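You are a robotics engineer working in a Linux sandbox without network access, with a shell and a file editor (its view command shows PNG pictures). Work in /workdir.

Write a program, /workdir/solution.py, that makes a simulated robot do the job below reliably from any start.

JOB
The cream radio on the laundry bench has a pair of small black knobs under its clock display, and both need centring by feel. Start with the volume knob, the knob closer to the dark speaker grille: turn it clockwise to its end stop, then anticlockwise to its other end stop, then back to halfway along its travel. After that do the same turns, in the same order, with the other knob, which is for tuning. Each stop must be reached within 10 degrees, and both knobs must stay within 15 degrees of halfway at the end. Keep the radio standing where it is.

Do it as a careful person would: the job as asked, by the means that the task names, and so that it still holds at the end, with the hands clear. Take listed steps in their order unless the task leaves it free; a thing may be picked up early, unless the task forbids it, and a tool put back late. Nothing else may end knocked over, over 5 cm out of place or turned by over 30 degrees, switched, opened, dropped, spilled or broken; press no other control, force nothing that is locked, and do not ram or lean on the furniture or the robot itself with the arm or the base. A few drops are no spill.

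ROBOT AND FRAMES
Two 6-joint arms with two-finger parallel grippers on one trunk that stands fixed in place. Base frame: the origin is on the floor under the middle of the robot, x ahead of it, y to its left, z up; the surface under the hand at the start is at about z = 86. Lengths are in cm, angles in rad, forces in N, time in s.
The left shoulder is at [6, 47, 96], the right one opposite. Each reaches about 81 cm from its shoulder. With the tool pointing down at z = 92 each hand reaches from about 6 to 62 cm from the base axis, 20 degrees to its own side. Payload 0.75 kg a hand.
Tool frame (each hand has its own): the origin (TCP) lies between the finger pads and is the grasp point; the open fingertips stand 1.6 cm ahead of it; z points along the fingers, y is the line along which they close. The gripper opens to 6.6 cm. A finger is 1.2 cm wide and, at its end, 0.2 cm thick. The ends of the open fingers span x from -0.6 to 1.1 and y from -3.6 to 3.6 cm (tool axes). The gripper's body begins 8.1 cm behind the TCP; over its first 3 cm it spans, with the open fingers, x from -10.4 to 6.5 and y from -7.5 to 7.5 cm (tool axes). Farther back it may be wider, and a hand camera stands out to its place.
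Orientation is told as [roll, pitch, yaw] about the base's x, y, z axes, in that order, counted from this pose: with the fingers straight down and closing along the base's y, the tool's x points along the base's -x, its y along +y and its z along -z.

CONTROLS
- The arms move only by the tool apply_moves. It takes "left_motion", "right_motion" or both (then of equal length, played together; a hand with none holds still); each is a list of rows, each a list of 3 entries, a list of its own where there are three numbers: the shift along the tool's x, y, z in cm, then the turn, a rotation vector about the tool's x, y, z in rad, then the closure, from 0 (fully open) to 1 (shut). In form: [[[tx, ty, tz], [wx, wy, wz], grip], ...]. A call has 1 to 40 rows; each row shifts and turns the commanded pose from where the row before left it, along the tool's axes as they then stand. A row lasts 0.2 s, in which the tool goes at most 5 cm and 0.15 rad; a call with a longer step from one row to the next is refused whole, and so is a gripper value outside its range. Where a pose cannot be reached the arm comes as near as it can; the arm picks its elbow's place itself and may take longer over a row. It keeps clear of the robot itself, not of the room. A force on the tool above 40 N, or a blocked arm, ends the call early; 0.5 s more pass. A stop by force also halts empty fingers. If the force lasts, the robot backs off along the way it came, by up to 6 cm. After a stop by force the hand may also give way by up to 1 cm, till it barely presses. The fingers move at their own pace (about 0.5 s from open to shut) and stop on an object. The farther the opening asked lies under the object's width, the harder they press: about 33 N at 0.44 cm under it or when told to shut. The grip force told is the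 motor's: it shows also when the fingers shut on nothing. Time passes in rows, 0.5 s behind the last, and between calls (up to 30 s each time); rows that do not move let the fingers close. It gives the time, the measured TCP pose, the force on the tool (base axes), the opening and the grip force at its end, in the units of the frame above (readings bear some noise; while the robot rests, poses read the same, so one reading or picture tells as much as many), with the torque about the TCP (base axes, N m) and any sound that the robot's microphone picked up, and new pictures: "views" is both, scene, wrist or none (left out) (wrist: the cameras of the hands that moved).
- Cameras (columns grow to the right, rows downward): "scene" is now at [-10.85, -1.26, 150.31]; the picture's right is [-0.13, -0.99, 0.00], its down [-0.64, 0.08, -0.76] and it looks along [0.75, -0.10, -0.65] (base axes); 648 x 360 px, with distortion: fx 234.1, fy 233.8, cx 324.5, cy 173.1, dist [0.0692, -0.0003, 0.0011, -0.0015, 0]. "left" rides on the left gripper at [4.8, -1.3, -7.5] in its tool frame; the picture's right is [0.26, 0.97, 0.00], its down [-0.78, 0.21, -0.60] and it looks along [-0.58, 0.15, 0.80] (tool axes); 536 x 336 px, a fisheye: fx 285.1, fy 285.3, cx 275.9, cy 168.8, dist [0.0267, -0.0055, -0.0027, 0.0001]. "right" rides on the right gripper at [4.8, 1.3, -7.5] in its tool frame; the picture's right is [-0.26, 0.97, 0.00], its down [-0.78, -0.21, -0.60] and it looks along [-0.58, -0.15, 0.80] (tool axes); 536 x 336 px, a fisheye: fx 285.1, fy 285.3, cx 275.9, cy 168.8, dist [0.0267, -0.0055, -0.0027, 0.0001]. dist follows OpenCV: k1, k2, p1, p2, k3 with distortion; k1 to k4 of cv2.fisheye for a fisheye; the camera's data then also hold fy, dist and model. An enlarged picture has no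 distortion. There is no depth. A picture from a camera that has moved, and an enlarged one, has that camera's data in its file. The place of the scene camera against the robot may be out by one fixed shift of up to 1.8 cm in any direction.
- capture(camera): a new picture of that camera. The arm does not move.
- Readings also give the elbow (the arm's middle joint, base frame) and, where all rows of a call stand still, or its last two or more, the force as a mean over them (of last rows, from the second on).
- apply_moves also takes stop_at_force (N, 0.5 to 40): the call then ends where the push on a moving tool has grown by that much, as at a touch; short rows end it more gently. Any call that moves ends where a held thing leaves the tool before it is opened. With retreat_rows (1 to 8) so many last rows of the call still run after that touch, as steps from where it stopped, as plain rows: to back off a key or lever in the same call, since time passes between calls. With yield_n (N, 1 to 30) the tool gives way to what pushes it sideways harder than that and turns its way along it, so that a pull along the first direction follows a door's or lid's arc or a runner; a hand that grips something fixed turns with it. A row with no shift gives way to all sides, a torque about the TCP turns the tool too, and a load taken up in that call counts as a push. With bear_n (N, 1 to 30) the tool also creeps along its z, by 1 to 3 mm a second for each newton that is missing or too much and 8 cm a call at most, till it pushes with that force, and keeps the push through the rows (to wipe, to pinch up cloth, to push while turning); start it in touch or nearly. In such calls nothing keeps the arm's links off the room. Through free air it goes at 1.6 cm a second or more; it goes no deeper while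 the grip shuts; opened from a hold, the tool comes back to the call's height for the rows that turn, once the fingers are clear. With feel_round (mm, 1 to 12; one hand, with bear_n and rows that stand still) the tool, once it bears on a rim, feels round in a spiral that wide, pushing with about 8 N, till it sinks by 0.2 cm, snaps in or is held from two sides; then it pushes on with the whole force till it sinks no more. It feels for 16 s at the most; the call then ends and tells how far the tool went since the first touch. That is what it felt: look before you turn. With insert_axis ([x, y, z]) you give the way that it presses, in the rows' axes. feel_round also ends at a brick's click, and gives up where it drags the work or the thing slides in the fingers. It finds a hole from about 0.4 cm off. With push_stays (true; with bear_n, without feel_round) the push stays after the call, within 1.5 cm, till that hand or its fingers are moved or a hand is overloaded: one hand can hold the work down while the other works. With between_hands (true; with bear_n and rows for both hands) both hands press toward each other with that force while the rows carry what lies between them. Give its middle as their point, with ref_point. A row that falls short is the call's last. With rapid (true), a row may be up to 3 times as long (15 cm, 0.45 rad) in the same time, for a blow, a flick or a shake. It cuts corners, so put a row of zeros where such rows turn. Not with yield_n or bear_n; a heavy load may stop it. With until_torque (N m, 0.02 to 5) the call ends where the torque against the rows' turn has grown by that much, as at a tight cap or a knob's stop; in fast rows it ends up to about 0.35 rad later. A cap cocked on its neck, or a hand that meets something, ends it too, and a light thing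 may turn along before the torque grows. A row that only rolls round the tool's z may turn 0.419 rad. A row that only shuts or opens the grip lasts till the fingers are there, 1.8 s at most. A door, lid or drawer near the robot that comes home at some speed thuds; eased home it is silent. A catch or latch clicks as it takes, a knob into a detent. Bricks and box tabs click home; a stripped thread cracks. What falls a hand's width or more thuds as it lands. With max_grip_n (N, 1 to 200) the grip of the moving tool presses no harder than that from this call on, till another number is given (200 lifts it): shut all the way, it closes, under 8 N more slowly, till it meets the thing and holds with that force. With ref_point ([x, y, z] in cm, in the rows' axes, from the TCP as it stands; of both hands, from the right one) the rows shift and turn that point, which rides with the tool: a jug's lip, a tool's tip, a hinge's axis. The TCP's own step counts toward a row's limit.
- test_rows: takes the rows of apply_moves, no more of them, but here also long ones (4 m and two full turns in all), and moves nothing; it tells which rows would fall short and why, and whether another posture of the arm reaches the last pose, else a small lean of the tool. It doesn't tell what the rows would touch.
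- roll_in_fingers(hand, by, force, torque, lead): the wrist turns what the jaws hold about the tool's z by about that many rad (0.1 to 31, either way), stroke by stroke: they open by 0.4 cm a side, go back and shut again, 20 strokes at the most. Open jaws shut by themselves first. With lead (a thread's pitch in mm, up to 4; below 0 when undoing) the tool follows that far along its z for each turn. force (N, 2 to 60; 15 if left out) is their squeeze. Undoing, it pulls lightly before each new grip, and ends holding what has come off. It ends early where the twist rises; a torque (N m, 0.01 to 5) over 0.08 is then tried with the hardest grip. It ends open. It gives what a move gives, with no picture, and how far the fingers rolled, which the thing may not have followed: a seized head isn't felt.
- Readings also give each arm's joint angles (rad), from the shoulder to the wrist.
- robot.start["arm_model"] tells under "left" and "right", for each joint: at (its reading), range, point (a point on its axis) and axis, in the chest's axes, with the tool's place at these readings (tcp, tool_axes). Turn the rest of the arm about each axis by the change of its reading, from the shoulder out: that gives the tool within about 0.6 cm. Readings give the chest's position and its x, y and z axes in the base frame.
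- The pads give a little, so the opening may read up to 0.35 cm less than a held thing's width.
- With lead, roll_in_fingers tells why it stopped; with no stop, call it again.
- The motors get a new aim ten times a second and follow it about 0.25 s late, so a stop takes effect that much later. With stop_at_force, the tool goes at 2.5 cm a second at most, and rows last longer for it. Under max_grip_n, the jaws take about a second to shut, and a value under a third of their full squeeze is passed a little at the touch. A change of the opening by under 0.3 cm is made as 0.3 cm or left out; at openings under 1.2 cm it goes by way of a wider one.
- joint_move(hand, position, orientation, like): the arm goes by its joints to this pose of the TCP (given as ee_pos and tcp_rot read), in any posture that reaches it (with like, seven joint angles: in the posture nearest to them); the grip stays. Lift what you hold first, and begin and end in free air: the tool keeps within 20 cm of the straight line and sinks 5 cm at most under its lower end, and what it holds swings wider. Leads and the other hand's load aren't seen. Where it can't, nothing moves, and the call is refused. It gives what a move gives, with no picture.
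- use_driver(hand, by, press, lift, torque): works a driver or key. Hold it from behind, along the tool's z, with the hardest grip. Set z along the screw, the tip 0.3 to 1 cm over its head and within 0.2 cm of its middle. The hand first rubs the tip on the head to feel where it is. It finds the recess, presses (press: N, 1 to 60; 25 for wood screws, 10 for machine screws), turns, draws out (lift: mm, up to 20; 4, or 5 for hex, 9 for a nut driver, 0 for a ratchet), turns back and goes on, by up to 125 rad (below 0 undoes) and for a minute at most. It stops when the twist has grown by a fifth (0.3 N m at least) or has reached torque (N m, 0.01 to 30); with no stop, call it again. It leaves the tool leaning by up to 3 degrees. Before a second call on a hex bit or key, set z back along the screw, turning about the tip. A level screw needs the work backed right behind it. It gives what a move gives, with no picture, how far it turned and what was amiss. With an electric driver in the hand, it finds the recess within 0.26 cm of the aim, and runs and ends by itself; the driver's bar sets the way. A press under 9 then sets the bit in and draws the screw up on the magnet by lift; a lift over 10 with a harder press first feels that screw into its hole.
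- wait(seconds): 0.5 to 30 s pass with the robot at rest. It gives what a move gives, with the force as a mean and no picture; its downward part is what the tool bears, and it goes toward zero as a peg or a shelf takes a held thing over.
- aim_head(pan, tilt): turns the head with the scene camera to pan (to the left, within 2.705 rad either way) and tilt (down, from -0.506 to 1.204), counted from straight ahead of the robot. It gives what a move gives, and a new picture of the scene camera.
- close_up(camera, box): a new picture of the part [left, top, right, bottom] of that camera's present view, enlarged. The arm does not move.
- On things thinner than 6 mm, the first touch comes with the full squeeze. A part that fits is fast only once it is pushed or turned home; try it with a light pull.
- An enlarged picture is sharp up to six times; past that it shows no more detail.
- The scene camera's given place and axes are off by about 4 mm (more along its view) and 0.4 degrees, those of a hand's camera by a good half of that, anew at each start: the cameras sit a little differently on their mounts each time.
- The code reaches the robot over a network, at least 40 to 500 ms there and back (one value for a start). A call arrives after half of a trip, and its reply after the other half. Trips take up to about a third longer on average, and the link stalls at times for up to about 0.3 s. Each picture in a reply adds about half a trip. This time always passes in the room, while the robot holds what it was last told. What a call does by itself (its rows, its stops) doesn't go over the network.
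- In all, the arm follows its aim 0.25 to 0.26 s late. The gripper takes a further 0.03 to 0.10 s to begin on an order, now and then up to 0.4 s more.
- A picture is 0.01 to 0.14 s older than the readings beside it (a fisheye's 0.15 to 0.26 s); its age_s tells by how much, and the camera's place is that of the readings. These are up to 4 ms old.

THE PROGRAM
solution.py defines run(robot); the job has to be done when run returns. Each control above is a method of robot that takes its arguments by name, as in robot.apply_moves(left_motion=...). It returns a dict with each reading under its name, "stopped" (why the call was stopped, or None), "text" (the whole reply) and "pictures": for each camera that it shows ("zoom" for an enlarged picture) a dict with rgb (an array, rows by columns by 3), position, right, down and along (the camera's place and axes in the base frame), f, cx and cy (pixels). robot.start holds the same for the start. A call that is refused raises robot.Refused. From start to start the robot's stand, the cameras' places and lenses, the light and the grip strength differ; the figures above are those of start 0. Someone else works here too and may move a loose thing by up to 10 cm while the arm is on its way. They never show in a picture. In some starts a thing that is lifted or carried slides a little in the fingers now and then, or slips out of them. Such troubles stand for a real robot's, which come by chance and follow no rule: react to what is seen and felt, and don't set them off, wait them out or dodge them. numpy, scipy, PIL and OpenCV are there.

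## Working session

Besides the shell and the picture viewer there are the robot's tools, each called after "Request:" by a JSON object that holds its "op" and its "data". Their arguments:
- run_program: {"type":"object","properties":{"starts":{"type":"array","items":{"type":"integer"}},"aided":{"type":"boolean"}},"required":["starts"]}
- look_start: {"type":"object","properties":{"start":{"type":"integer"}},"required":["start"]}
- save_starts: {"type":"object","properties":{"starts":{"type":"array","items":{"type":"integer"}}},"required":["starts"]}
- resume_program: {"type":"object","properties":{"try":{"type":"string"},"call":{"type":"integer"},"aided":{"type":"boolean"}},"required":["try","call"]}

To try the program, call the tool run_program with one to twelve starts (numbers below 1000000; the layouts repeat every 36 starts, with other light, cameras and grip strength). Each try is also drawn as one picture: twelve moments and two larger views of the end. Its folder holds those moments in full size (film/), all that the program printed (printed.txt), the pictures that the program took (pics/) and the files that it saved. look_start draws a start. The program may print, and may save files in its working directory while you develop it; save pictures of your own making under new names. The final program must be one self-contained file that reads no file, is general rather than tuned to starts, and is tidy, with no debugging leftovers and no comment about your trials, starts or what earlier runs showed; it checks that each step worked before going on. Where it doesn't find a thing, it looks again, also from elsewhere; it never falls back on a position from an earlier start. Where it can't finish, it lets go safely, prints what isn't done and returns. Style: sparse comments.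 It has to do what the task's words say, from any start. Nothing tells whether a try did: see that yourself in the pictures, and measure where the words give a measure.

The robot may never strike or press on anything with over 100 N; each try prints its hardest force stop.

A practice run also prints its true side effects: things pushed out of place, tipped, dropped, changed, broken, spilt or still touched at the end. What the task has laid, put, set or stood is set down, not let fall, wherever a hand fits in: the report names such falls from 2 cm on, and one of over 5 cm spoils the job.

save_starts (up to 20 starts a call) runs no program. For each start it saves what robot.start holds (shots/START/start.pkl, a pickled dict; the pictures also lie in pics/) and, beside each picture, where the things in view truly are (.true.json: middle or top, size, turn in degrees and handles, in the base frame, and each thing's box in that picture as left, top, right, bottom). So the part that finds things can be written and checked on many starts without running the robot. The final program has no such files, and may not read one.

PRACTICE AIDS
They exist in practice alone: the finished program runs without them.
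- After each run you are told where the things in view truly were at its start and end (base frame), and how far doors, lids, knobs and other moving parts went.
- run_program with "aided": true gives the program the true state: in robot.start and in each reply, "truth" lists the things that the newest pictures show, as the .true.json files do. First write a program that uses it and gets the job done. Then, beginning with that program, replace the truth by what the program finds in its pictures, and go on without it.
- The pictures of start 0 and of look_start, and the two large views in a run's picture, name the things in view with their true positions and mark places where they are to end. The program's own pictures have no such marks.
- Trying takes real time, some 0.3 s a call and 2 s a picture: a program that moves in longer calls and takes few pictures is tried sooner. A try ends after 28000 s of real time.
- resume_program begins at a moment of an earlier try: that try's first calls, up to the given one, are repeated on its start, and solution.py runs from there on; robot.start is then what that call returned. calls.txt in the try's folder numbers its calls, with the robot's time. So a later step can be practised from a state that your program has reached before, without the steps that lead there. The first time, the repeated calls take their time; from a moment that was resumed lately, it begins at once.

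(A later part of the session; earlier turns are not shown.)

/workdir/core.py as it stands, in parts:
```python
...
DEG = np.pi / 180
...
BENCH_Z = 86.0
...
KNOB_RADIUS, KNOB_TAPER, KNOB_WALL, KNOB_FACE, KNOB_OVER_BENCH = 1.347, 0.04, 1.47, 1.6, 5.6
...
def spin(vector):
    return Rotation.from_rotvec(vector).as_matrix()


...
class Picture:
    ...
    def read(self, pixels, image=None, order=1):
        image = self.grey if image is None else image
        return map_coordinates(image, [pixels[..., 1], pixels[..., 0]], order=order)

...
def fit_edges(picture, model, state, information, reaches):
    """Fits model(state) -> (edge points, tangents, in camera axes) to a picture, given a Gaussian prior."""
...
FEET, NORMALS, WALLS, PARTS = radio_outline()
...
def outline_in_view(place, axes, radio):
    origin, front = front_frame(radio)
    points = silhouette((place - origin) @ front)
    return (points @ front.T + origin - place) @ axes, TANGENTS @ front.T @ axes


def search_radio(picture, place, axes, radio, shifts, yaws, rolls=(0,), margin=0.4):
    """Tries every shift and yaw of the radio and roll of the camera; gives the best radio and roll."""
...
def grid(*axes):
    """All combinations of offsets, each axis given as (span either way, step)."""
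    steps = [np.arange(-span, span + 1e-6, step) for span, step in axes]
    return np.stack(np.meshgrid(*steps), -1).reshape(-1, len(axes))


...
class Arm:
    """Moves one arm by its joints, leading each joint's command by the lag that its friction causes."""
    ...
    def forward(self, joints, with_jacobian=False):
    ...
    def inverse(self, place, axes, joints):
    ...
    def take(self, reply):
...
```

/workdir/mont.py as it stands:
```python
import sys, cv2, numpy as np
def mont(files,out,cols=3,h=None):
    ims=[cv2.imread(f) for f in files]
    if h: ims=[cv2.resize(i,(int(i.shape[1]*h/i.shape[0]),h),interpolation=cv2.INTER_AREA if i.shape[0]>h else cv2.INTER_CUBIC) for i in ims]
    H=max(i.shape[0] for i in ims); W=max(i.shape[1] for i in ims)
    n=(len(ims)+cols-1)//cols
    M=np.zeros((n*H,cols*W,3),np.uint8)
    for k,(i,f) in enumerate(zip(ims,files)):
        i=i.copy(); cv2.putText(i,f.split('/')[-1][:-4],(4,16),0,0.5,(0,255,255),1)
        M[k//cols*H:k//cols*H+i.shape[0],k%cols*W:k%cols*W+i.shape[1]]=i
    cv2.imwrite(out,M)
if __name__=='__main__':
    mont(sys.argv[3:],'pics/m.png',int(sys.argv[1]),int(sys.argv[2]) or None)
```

View /workdir/runs/007_start0/film.png

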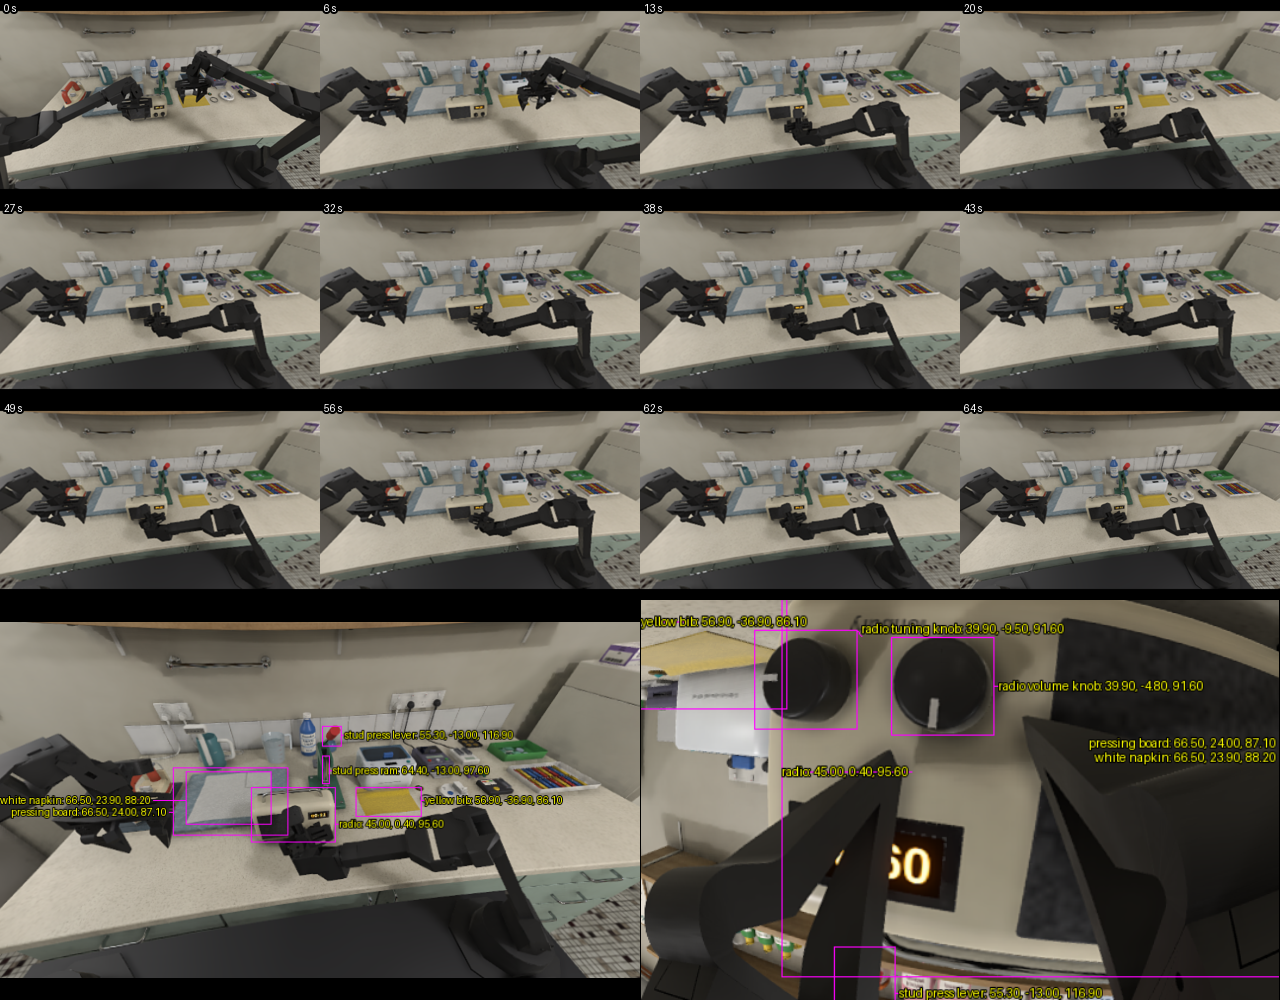

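```bash
cd /workdir && cat > t2.py <<'EOF'
import pickle,types,sys
exec(open('core.py').read())
np.set_printoptions(precision=2,suppress=True,linewidth=200)
for run,h in (('007_start0','right'),('007_start1','left')):
    L=pickle.load(open(f'runs/{run}/log.pkl','rb'))
    robot=types.SimpleNamespace(start=L[0][2])
    a=Arm(robot,h); p,R=a.forward(a.joints)
    for n,k,r in L[1:]:
        rows=k.get(h+'_motion')
        if not rows: continue
        a.take(r)
        for t,w,g in rows:
            p=p+R@t; R=R@spin(np.array(w))
        if r['stopped']: p,R=a.forward(a.joints)
        c=a.inverse(p,R,a.joints)
        print(r['time_s'],len(rows),((a.joints-c)*1000).round(0),a.joints,r[h+'_torque'],r[h+'_contact_force'],(r['stopped'] or '')[:50])
    print(L[-1][2]['text'])
    print([ (k,type(v)) for k,v in L[-1][2].items()])
EOF
python3 t2.py; grep -l test_rows runs/*/calls.txt
```

```text
5.8 7 [-3. 12. -4.  4.  3. -3.] [ 0.81 -0.32  1.69  0.01  1.75  0.81] [-0.32, 0.13, -0.05] [7.8, 10.1, 10.0] 
10.4 18 [ -3. -10.  12.   2.  -1.  -3.] [ 1.53  0.42  1.76 -1.18  1.27  2.1 ] [0.15, 0.32, 0.2] [0.8, -16.4, 0.7] 
12.7 7 [ 3. -9. 10. -1.  6.  0.] [ 1.32  0.49  1.71 -1.31  1.09  2.13] [-0.08, -0.04, -0.36] [-5.3, -15.1, 2.4] 
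13.9 1 [ 3. -9. 12. -2.  5.  2.] [ 1.31  0.49  1.71 -1.31  1.09  2.13] [0.01, 0.09, -0.1] [-4.5, -14.7, 2.7] 
16.2 8 [ -1.  27.  -8.  10.  -1. -12.] [ 1.28  0.41  1.9  -1.57  0.9   2.72] [0.07, 0.24, 0.17] [4.0, 13.5, -7.1] 
20.1 15 [-4. -6.  7. -3. -1.  5.] [ 1.34  0.66  1.45 -1.21  1.38  1.57] [0.15, 0.03, 0.29] [-2.8, -18.6, 2.4] 
22.8 9 [  2.  29.  -8.   8.   5. -11.] [ 1.31  0.5   1.7  -1.3   1.09  2.12] [-0.15, -0.04, -0.34] [3.9, 18.3, -6.0] 
24.8 6 [ 4. -9. 12. -1.  8.  6.] [ 1.26  0.51  1.68 -1.33  1.06  2.1 ] [-0.05, -0.01, -0.39] [-5.9, -15.3, 1.8] 
27.1 7 [ 3. -5.  9. -2.  9.  5.] [ 1.23  0.53  1.64 -1.34  1.03  2.07] [-0.05, -0.03, -0.4] [-6.6, -14.4, 3.2] 
30.1 11 [ -4. -12.  11.   1.  -7.  -1.] [ 1.19  0.44  1.84 -1.6   0.84  2.67] [0.03, 0.11, 0.32] [-4.1, -14.8, 1.7] 
32.2 1 [-2. -9.  9.  0.  1.  2.] [ 1.19  0.44  1.84 -1.6   0.85  2.67] [0.11, 0.32, 0.32] [-2.9, -10.5, 3.9] 
36.5 14 [0. 0. 0. 0. 0. 0.] [ 1.25  0.61  1.5  -1.25  1.2   1.76] [-0.21, 0.03, -0.3] [0.4, 10.0, 1.5] stopped in row 11 (right hand): the torque grew by
37.8 1 [-1. -2.  2. -1. -9.  3.] [ 1.25  0.61  1.5  -1.26  1.19  1.77] [-0.11, -0.09, -0.03] [1.6, 6.8, 0.0] 
41.1 13 [ -4. -20.  17. -10. -10.  14.] [ 1.19  0.43  1.84 -1.6   0.85  2.69] [0.02, -0.02, 0.15] [-4.7, -15.5, 2.2] 
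43.1 1 [ -4. -19.  13.  -1.  -9.   6.] [ 1.19  0.43  1.84 -1.59  0.85  2.68] [-0.08, 0.05, -0.25] [-2.6, -5.0, 4.0] 
49.3 14 [0. 0. 0. 0. 0. 0.] [ 1.27  0.64  1.41 -1.25  1.29  1.59] [-0.06, 0.0, 0.02] [-2.3, -5.7, -1.0] stopped in row 13 (right hand): the held thing lef
50.5 1 [-0.  0. -0. -0. -0. -0.] [ 1.27  0.64  1.41 -1.25  1.29  1.59] [-0.08, -0.08, -0.08] [0.7, 3.5, -0.1] 
54.2 15 [ -4. -18.  15. -12.  -6.  14.] [ 1.19  0.42  1.85 -1.62  0.84  2.7 ] [0.06, 0.16, 0.36] [-4.0, -16.4, 2.4] 
56.3 1 [ -3. -17.  13.  -1.  -3.   5.] [ 1.19  0.43  1.85 -1.61  0.84  2.69] [0.04, 0.11, 0.47] [-3.1, -13.1, 1.8] 
62.5 14 [0. 0. 0. 0. 0. 0.] [ 1.26  0.61  1.46 -1.25  1.24  1.65] [0.05, 0.03, 0.0] [-1.3, -4.7, -0.8] stopped in row 12 (right hand): the held thing lef
63.7 1 [-0. -1.  2. -1. -2.  4.] [ 1.26  0.61  1.46 -1.26  1.24  1.65] [-0.09, -0.06, -0.09] [1.4, 5.6, 0.4] 
time_s: 63.7
left_ee_pos: [23.68, 28.72, 112.56]
left_tcp_rot: [-0.019, -0.012, 0.004]
left_contact_force: [0.2, -0.5, -0.1]
left_mean force: [-0.43, 0.12, -0.09]
left_torque: [0.02, -0.05, 0.03]
left_finger_gap: 6.6
left_grip_force: 0.1
left_joint angles: [0.798, -0.339, 0.0, 1.7, 0.005, 1.759, 0.801]
left_elbow: [3.01, 50.11, 126.31]
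right_ee_pos: [38.76, -3.51, 94.66]
right_tcp_rot: [-0.614, -1.042, 0.538]
right_contact_force: [1.4, 5.6, 0.4]
right_mean force: [0.49, 1.61, 0.15]
right_torque: [-0.09, -0.06, -0.09]
right_finger_gap: 4.0
right_grip_force: 0.1
right_joint angles: [1.262, 0.609, 0.0, 1.457, -1.255, 1.239, 1.653]
right_elbow: [12.69, -26.0, 117.2]
right joints allow a turn about the tool's z of: [1.396, -4.712]
chest position: [-0.0, 0.01, 96.01]
chest axes: [[1.0, 0.0, 0.0], [0.0, 1.0, 0.0], [0.0, 0.0, 1.0]]
head pan, tilt: [-0.127, 0.707]
[('stopped', <class 'NoneType'>), ('text', <class 'str'>), ('time_s', <class 'float'>), ('left_ee_pos', <class 'list'>), ('left_tcp_rot', <class 'list'>), ('left_contact_force', <class 'list'>), ('left_mean force', <class 'list'>), ('left_torque', <class 'list'>), ('left_finger_gap', <class 'float'>), ('left_grip_force', <class 'float'>), ('left_joint angles', <class 'list'>), ('left_elbow', <class 'list'>), ('right_ee_pos', <class 'list'>), ('right_tcp_rot', <class 'list'>), ('right_contact_force', <class 'list'>), ('right_mean force', <class 'list'>), ('right_torque', <class 'list'>), ('right_finger_gap', <class 'float'>), ('right_grip_force', <class 'float'>), ('right_joint angles', <class 'list'>), ('right_elbow', <class 'list'>), ("right joints allow a turn about the tool's z of", <class 'list'>), ('chest position', <class 'list'>), ('chest axes', <class 'list'>), ('head pan, tilt', <class 'list'>), ('truth', <class 'list'>), ('pictures', <class 'dict'>)]
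2.3 8 [ 2.  4.  3.  1. -8.  2.] [ 0.81 -0.33  1.7   0.    1.75  0.81] [0.19, 0.01, 0.05] [6.7, -9.5, 7.9] 
10.4 18 [ -4. -10.   9.   1.  -2.  -3.] [ 1.52  0.4   1.79 -1.18  1.26  2.11] [-0.17, 0.36, -0.22] [0.2, 13.3, 1.0] 
13.5 7 [ 2. -6. -1.  9. 12. -2.] [ 1.33  0.49  1.7  -1.31  1.06  2.04] [0.12, -0.08, 0.35] [-5.2, 11.7, 2.9] 
14.8 1 [ 1. -4.  1. -2.  9. -2.] [ 1.33  0.5   1.7  -1.32  1.05  2.05] [0.03, 0.03, 0.16] [-3.3, 7.5, 2.5] 
17.2 8 [ 2. 27. -9.  7.  4. -6.] [ 1.31  0.4   1.93 -1.59  0.87  2.66] [0.04, -0.12, 0.34] [1.8, -14.9, -5.6] 
21.2 15 [-3. -6.  2.  1. -1.  2.] [ 1.36  0.65  1.48 -1.23  1.34  1.5 ] [-0.21, 0.01, -0.36] [-2.2, 16.6, 2.4] 
23.9 9 [ 2. 28. -6. -2.  7. -2.] [ 1.34  0.49  1.73 -1.34  1.06  2.07] [0.12, -0.1, 0.34] [2.9, -15.3, -4.9] 
26.1 6 [ 2. -7.  6. -0.  7.  5.] [ 1.28  0.5   1.71 -1.35  1.02  2.04] [0.05, -0.07, 0.38] [-5.3, 13.1, 2.9] 
28.3 6 [ 1. -7.  3.  2.  5. -3.] [ 1.25  0.51  1.68 -1.36  1.    2.01] [0.15, -0.25, 0.32] [-6.3, 14.2, 1.8] 
31.5 11 [ 1. 32. -9.  3.  6. -8.] [ 1.28  0.65  1.47 -1.26  1.23  1.55] [0.17, -0.02, 0.35] [3.7, -18.4, -5.5] 
33.8 1 [-1. 26. -1. -3.  3.  2.] [ 1.28  0.64  1.48 -1.27  1.23  1.56] [-0.13, -0.1, -0.07] [2.7, -5.6, -0.4] 
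36.5 14 [0. 0. 0. 0. 0. 0.] [ 1.25  0.52  1.67 -1.35  1.02  1.95] [-0.23, 0.13, -0.48] [-1.8, 12.7, -0.5] stopped in row 6 (left hand): the torque grew by t
38.2 1 [ 0.  1. -3.  3.  4. -5.] [ 1.25  0.52  1.66 -1.34  1.02  1.95] [-0.15, 0.27, -0.16] [-0.9, 4.2, -0.3] 
41.0 10 [  2.  38. -27.   7.  18. -19.] [ 1.28  0.68  1.45 -1.26  1.25  1.54] [0.21, -0.16, 0.27] [4.8, -19.7, -6.5] 
43.3 1 [ -4.  27. -17.  10.  17. -12.] [ 1.27  0.67  1.46 -1.26  1.25  1.54] [0.2, -0.26, 0.54] [1.3, -12.3, -0.1] 
48.8 14 [ 11.  35. -12.  15.   0. -22.] [ 1.22  0.46  1.86 -1.61  0.78  2.65] [0.1, -0.23, 0.32] [2.6, -18.2, -6.3] 
50.2 1 [  7.  29. -13.  22.   1. -25.] [ 1.22  0.45  1.86 -1.61  0.79  2.65] [-0.07, 0.17, -0.42] [0.8, -6.3, -7.4] 
54.0 15 [  2.  41. -30.  10.  17. -25.] [ 1.29  0.64  1.5  -1.27  1.22  1.56] [0.18, -0.15, 0.25] [4.5, -19.0, -5.9] 
56.4 1 [ -1.  28. -15.   5.  11.  -6.] [ 1.29  0.63  1.52 -1.27  1.22  1.57] [0.25, -0.3, 0.43] [0.7, -10.1, 0.2] 
60.9 14 [  7.  31. -13.  13.  -4. -27.] [ 1.22  0.41  1.92 -1.67  0.77  2.72] [0.2, -0.27, 0.22] [2.0, -13.9, -4.1] 
62.2 1 [  3.  28. -13.  17.   3. -24.] [ 1.22  0.41  1.92 -1.67  0.77  2.72] [0.0, 0.22, -0.34] [3.5, -7.6, -7.0] 
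time_s: 62.2
left_ee_pos: [36.39, 4.49, 91.47]
left_tcp_rot: [-0.779, -0.895, 0.571]
left_contact_force: [3.5, -7.6, -7.0]
left_mean force: [2.55, -8.41, -8.42]
left_torque: [0.0, 0.22, -0.34]
left_finger_gap: 4.03
left_grip_force: 0.2
left_joint angles: [1.218, 0.41, 0.0, 1.925, -1.669, 0.771, 2.721]
left_elbow: [11.98, 30.59, 121.08]
right_ee_pos: [23.53, -28.62, 112.53]
right_tcp_rot: [0.017, -0.016, 0.002]
right_contact_force: [-0.8, 0.1, 0.2]
right_mean force: [-0.09, -0.37, 0.24]
right_torque: [-0.01, 0.02, 0.01]
right_finger_gap: 6.61
right_grip_force: 0.0
right_joint angles: [0.808, -0.34, 0.0, 1.702, 0.002, 1.758, 0.806]
right_elbow: [3.02, -50.18, 126.29]
left joints allow a turn about the tool's z of: [5.76, -0.349]
chest position: [-0.01, 0.01, 96.0]
chest axes: [[1.0, 0.0, 0.0], [0.0, 1.0, 0.0], [0.0, 0.0, 1.0]]
head pan, tilt: [-0.07, 0.929]
[('stopped', <class 'NoneType'>), ('text', <class 'str'>), ('time_s', <class 'float'>), ('left_ee_pos', <class 'list'>), ('left_tcp_rot', <class 'list'>), ('left_contact_force', <class 'list'>), ('left_mean force', <class 'list'>), ('left_torque', <class 'list'>), ('left_finger_gap', <class 'float'>), ('left_grip_force', <class 'float'>), ('left_joint angles', <class 'list'>), ('left_elbow', <class 'list'>), ('right_ee_pos', <class 'list'>), ('right_tcp_rot', <class 'list'>), ('right_contact_force', <class 'list'>), ('right_mean force', <class 'list'>), ('right_torque', <class 'list'>), ('right_finger_gap', <class 'float'>), ('right_grip_force', <class 'float'>), ('right_joint angles', <class 'list'>), ('right_elbow', <class 'list'>), ("left joints allow a turn about the tool's z of", <class 'list'>), ('chest position', <class 'list'>), ('chest axes', <class 'list'>), ('head pan, tilt', <class 'list'>), ('truth', <class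 'list'>), ('pictures', <class 'dict'>)]
```

```bash
cd /workdir && cat > t3.py <<'EOF'
import pickle,time,json,glob
exec(open('core.py').read())
np.set_printoptions(precision=2,suppress=True,linewidth=200)
P=[]
for s in range(36):
    st=pickle.load(open(f'shots/{s}/start.pkl','rb'))
    P.append(st['left_ee_pos']+st['right_ee_pos']+st['left_tcp_rot']+st['right_tcp_rot']+st['pictures']['scene']['position'].__class__(st['pictures']['scene']['position']).__iter__().__class__.__name__.__len__()*[0][:0])
P=np.array(P); print(P.min(0)); print(P.max(0))
for f in sorted(glob.glob('runs/*/calls.txt')): print(f,[l[:70] for l in open(f) if 'aim_head' in l or 'close_up' in l])
EOF
python3 t3.py; ls runs/003_start0/pics runs/004_start0/pics | head -60; cat runs/003_start0/pics/*zoom*.json | head -30; nproc
```

```text
runs/003_start0/pics:
000_left.json
000_left.png
000_right.json
000_right.png
000_scene.json
000_scene.png
002_scene.json
002_scene.png
003_zoom.json
003_zoom.png
004_zoom.json
004_zoom.png
005_right.json
005_right.png
005_scene.json
005_scene.png
007_zoom.json
007_zoom.png
008_zoom.json
008_zoom.png
009_right.json
009_right.png
009_scene.json
009_scene.png
010_zoom.json
010_zoom.png

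runs/004_start0/pics:
000_left.json
000_left.png
000_right.json
000_right.png
000_scene.json
000_scene.png
002_scene.json
002_scene.png
003_zoom.json
003_zoom.png
007_zoom.json
007_zoom.png
008_zoom.json
008_zoom.png
010_zoom.json
010_zoom.png
011_zoom.json
011_zoom.png
014_right.json
014_right.png
015_right.json
015_right.png
016_right.json
016_right.png
017_right.json
017_right.png
019_right.json
019_right.png
020_right.json
020_right.png
021_right.json
{"position": [-11.29, -0.0, 149.43], "right": [0.0001, -1.0, 0.0], "down": [-0.7159, -0.0001, -0.6982], "along": [0.6982, 0.0001, -0.7159], "f": 1402.2, "cx": 326.5, "cy": 257.7, "age_s": 0.029}{"position": [-11.29, -0.0, 149.43], "right": [0.0001, -1.0, 0.0], "down": [-0.7159, -0.0001, -0.6982], "along": [0.6982, 0.0001, -0.7159], "f": 842.6, "cx": 304.1, "cy": 226.5, "age_s": 0.033}{"position": [22.24, -3.77, 94.84], "right": [0.1094, 0.9669, 0.2308], "down": [-0.2134, -0.2039, 0.9555], "along": [0.9709, -0.1538, 0.184], "f": 699.5, "cx": 290.7, "cy": 293.2, "age_s": 0.231}{"position": [-11.29, -0.0, 149.43], "right": [0.0001, -1.0, 0.0], "down": [-0.7159, -0.0001, -0.6982], "along": [0.6982, 0.0001, -0.7159], "f": 607.2, "cx": 309.6, "cy": 85.7, "age_s": 0.05}{"position": [27.41, -3.77, 92.37], "right": [0.112, 0.9667, 0.2299], "down": [-0.2118, -0.2029, 0.956], "along": [0.9709, -0.1557, 0.182], "f": 699.5, "cx": 290.7, "cy": 293.2, "age_s": 0.253}2Traceback (most recent call last):
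  File "/workdir/t3.py", line 7, in <module>
    P.append(st['left_ee_pos']+st['right_ee_pos']+st['left_tcp_rot']+st['right_tcp_rot']+st['pictures']['scene']['position'].__class__(st['pictures']['scene']['position']).__iter__().__class__.__name__.__len__()*[0][:0])
                                                                                         ~~~~~~~~~~~~~~~~~~~~~~~~~~~~~~~~~~~~~~~~~~~~~^^^^^^^^^^^^^^^^^^^^^^^^^^^^^^^^^^^^^
TypeError: 'numpy.float64' object cannot be interpreted as an integer
```

```bash
cd /workdir && cat > t3.py <<'EOF'
import pickle,time,json,glob
exec(open('core.py').read())
np.set_printoptions(precision=2,suppress=True,linewidth=200)
P=[]
for s in range(36):
    st=pickle.load(open(f'shots/{s}/start.pkl','rb'))
    P.append(np.r_[st['left_ee_pos'],st['right_ee_pos'],st['left_tcp_rot'],st['right_tcp_rot'],st['pictures']['scene']['position']])
P=np.array(P); print(P.min(0)); print(P.max(0))
print(st['pictures']['scene'].keys(), st['pictures']['scene']['rgb'].shape)
EOF
python3 t3.py; python3 mont.py 2 400 runs/004_start0/pics/002_scene.png runs/004_start0/pics/003_zoom.png; cat runs/004_start0/calls.txt | head -8 | cut -c1-200
```

```text
[ 26.15   5.42 102.02  26.12 -23.8  102.07   0.01   0.    -0.    -0.01   0.    -0.   -14.26  -3.81 146.72]
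[ 37.41  21.09 112.85  36.67  -7.9  113.06   0.01   0.01   0.    -0.01   0.01   0.   -10.51   3.78 151.1 ]
dict_keys(['position', 'right', 'down', 'along', 'f', 'cx', 'cy', 'fy', 'dist', 'model', 'age_s', 'rgb']) (360, 648, 3)
1 2.5 s apply_moves
2 3.7 s aim_head
3 4.0 s close_up
4 6.0 s apply_moves
5 10.0 s apply_moves
6 10.2 s close_up
7 10.5 s close_up
8 14.1 s apply_moves
```

View /workdir/pics/m.png

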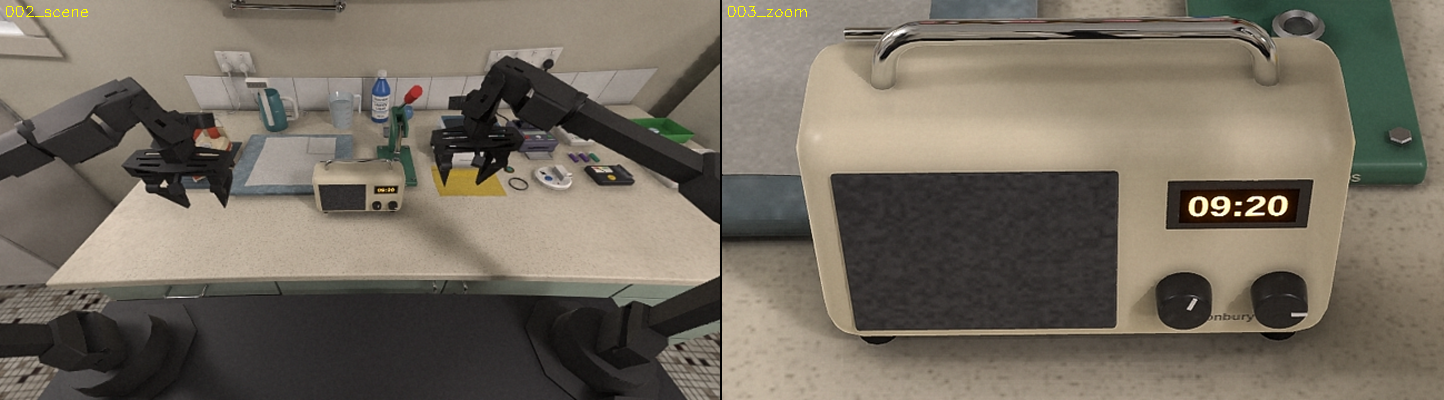

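```bash
cd /workdir && cat > t3.py <<'EOF'
import pickle,time,json,glob
exec(open('core.py').read())
np.set_printoptions(precision=2,suppress=True,linewidth=200)
def coarse(scene):
    middle=np.array([42,0,BENCH_Z+KNOB_OVER_BENCH,0])
    return search_radio(scene,scene.place,scene.axes,middle,grid((18,.75),(30,.6),(0,1)),np.arange(-30,31,10)*DEG,margin=0.5)[0]
for s in range(36):
    st=pickle.load(open(f'shots/{s}/start.pkl','rb'))
    t=time.time(); r=coarse(Picture(st['pictures']['scene']))
    print(s,(r-[40.8,[-4.7,5.3,.3][s%3],91.6,0])*[1,1,1,57.3],round(time.time()-t,1))
L=pickle.load(open('runs/004_start0/log.pkl','rb'))
scene=Picture(L[2][2]['pictures']['scene']); zoom=Picture(L[3][2]['pictures']['zoom']); print(L[3][1])
r=coarse(scene); print(r)
r,_,m,sh=fit_edges(zoom,lambda s:outline_in_view(zoom.place,zoom.axes,s),r,np.diag([.1,.1,25,10]),(24,12,6,4)); print(r,np.bincount(PARTS,m),np.bincount(PARTS,sh))
EOF
python3 t3.py
```

```text
0 [-0.3 -0.1  0.   0. ] 2.0
1 [1.2 0.7 0.  0. ] 1.7
2 [ 1.2 -0.9  0.   0. ] 1.7
3 [0.45 1.1  0.   0.  ] 1.8
4 [1.95 0.7  0.   0.  ] 1.7
5 [ 0.45 -0.3   0.    0.  ] 1.9
6 [ 1.2 -0.7  0.   0. ] 1.6
7 [1.2 0.1 0.  0. ] 2.1
8 [ 0.45 -0.9   0.    0.  ] 1.8
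9 [ 1.2 -0.1  0.   0. ] 1.9
10 [-0.3  0.1  0.   0. ] 2.0
11 [ 0.45 -0.9   0.    0.  ] 2.0
12 [-0.3  8.9  0.   0. ] 2.0
13 [ 0.45 -4.1   0.    0.  ] 2.0
14 [0.45 6.3  0.   0.  ] 1.8
15 [0.45 5.3  0.   0.  ] 1.8
16 [ 1.2 -0.5  0.   0. ] 1.8
17 [-0.3 -0.3  0.   0. ] 1.8
18 [ 1.95 10.7   0.    0.  ] 1.7
19 [ 1.2 -5.9  0.   0. ] 1.8
20 [1.2 5.7 0.  0. ] 1.7
21 [0.45 5.9  0.   0.  ] 1.7
22 [0.45 0.1  0.   0.  ] 1.8
23 [1.2 0.9 0.  0. ] 1.9
24 [0.45 9.5  0.   0.  ] 1.8
25 [ 0.45 -5.3   0.    0.  ] 1.8
26 [0.45 0.3  0.   0.  ] 1.7
27 [1.95 5.3  0.   0.  ] 1.8
28 [ 1.95 -5.9   0.    0.  ] 1.8
29 [1.95 0.3  0.   0.  ] 1.8
30 [1.95 4.7  0.   0.  ] 1.8
31 [ 1.2 -5.9  0.   0. ] 1.7
32 [1.95 0.3  0.   0.  ] 1.7
33 [0.45 4.1  0.   0.  ] 1.6
34 [ 0.45 -6.5   0.    0.  ] 1.6
35 [-1.05  0.9   0.    0.  ] 1.8
{'camera': 'scene', 'box': [270, 140, 378, 200]}
[40.5 -4.8 91.6  0. ]
[39.97 -4.71 91.82  0.01] [40. 38. 60. 81.] [40. 40. 60. 88.]
```

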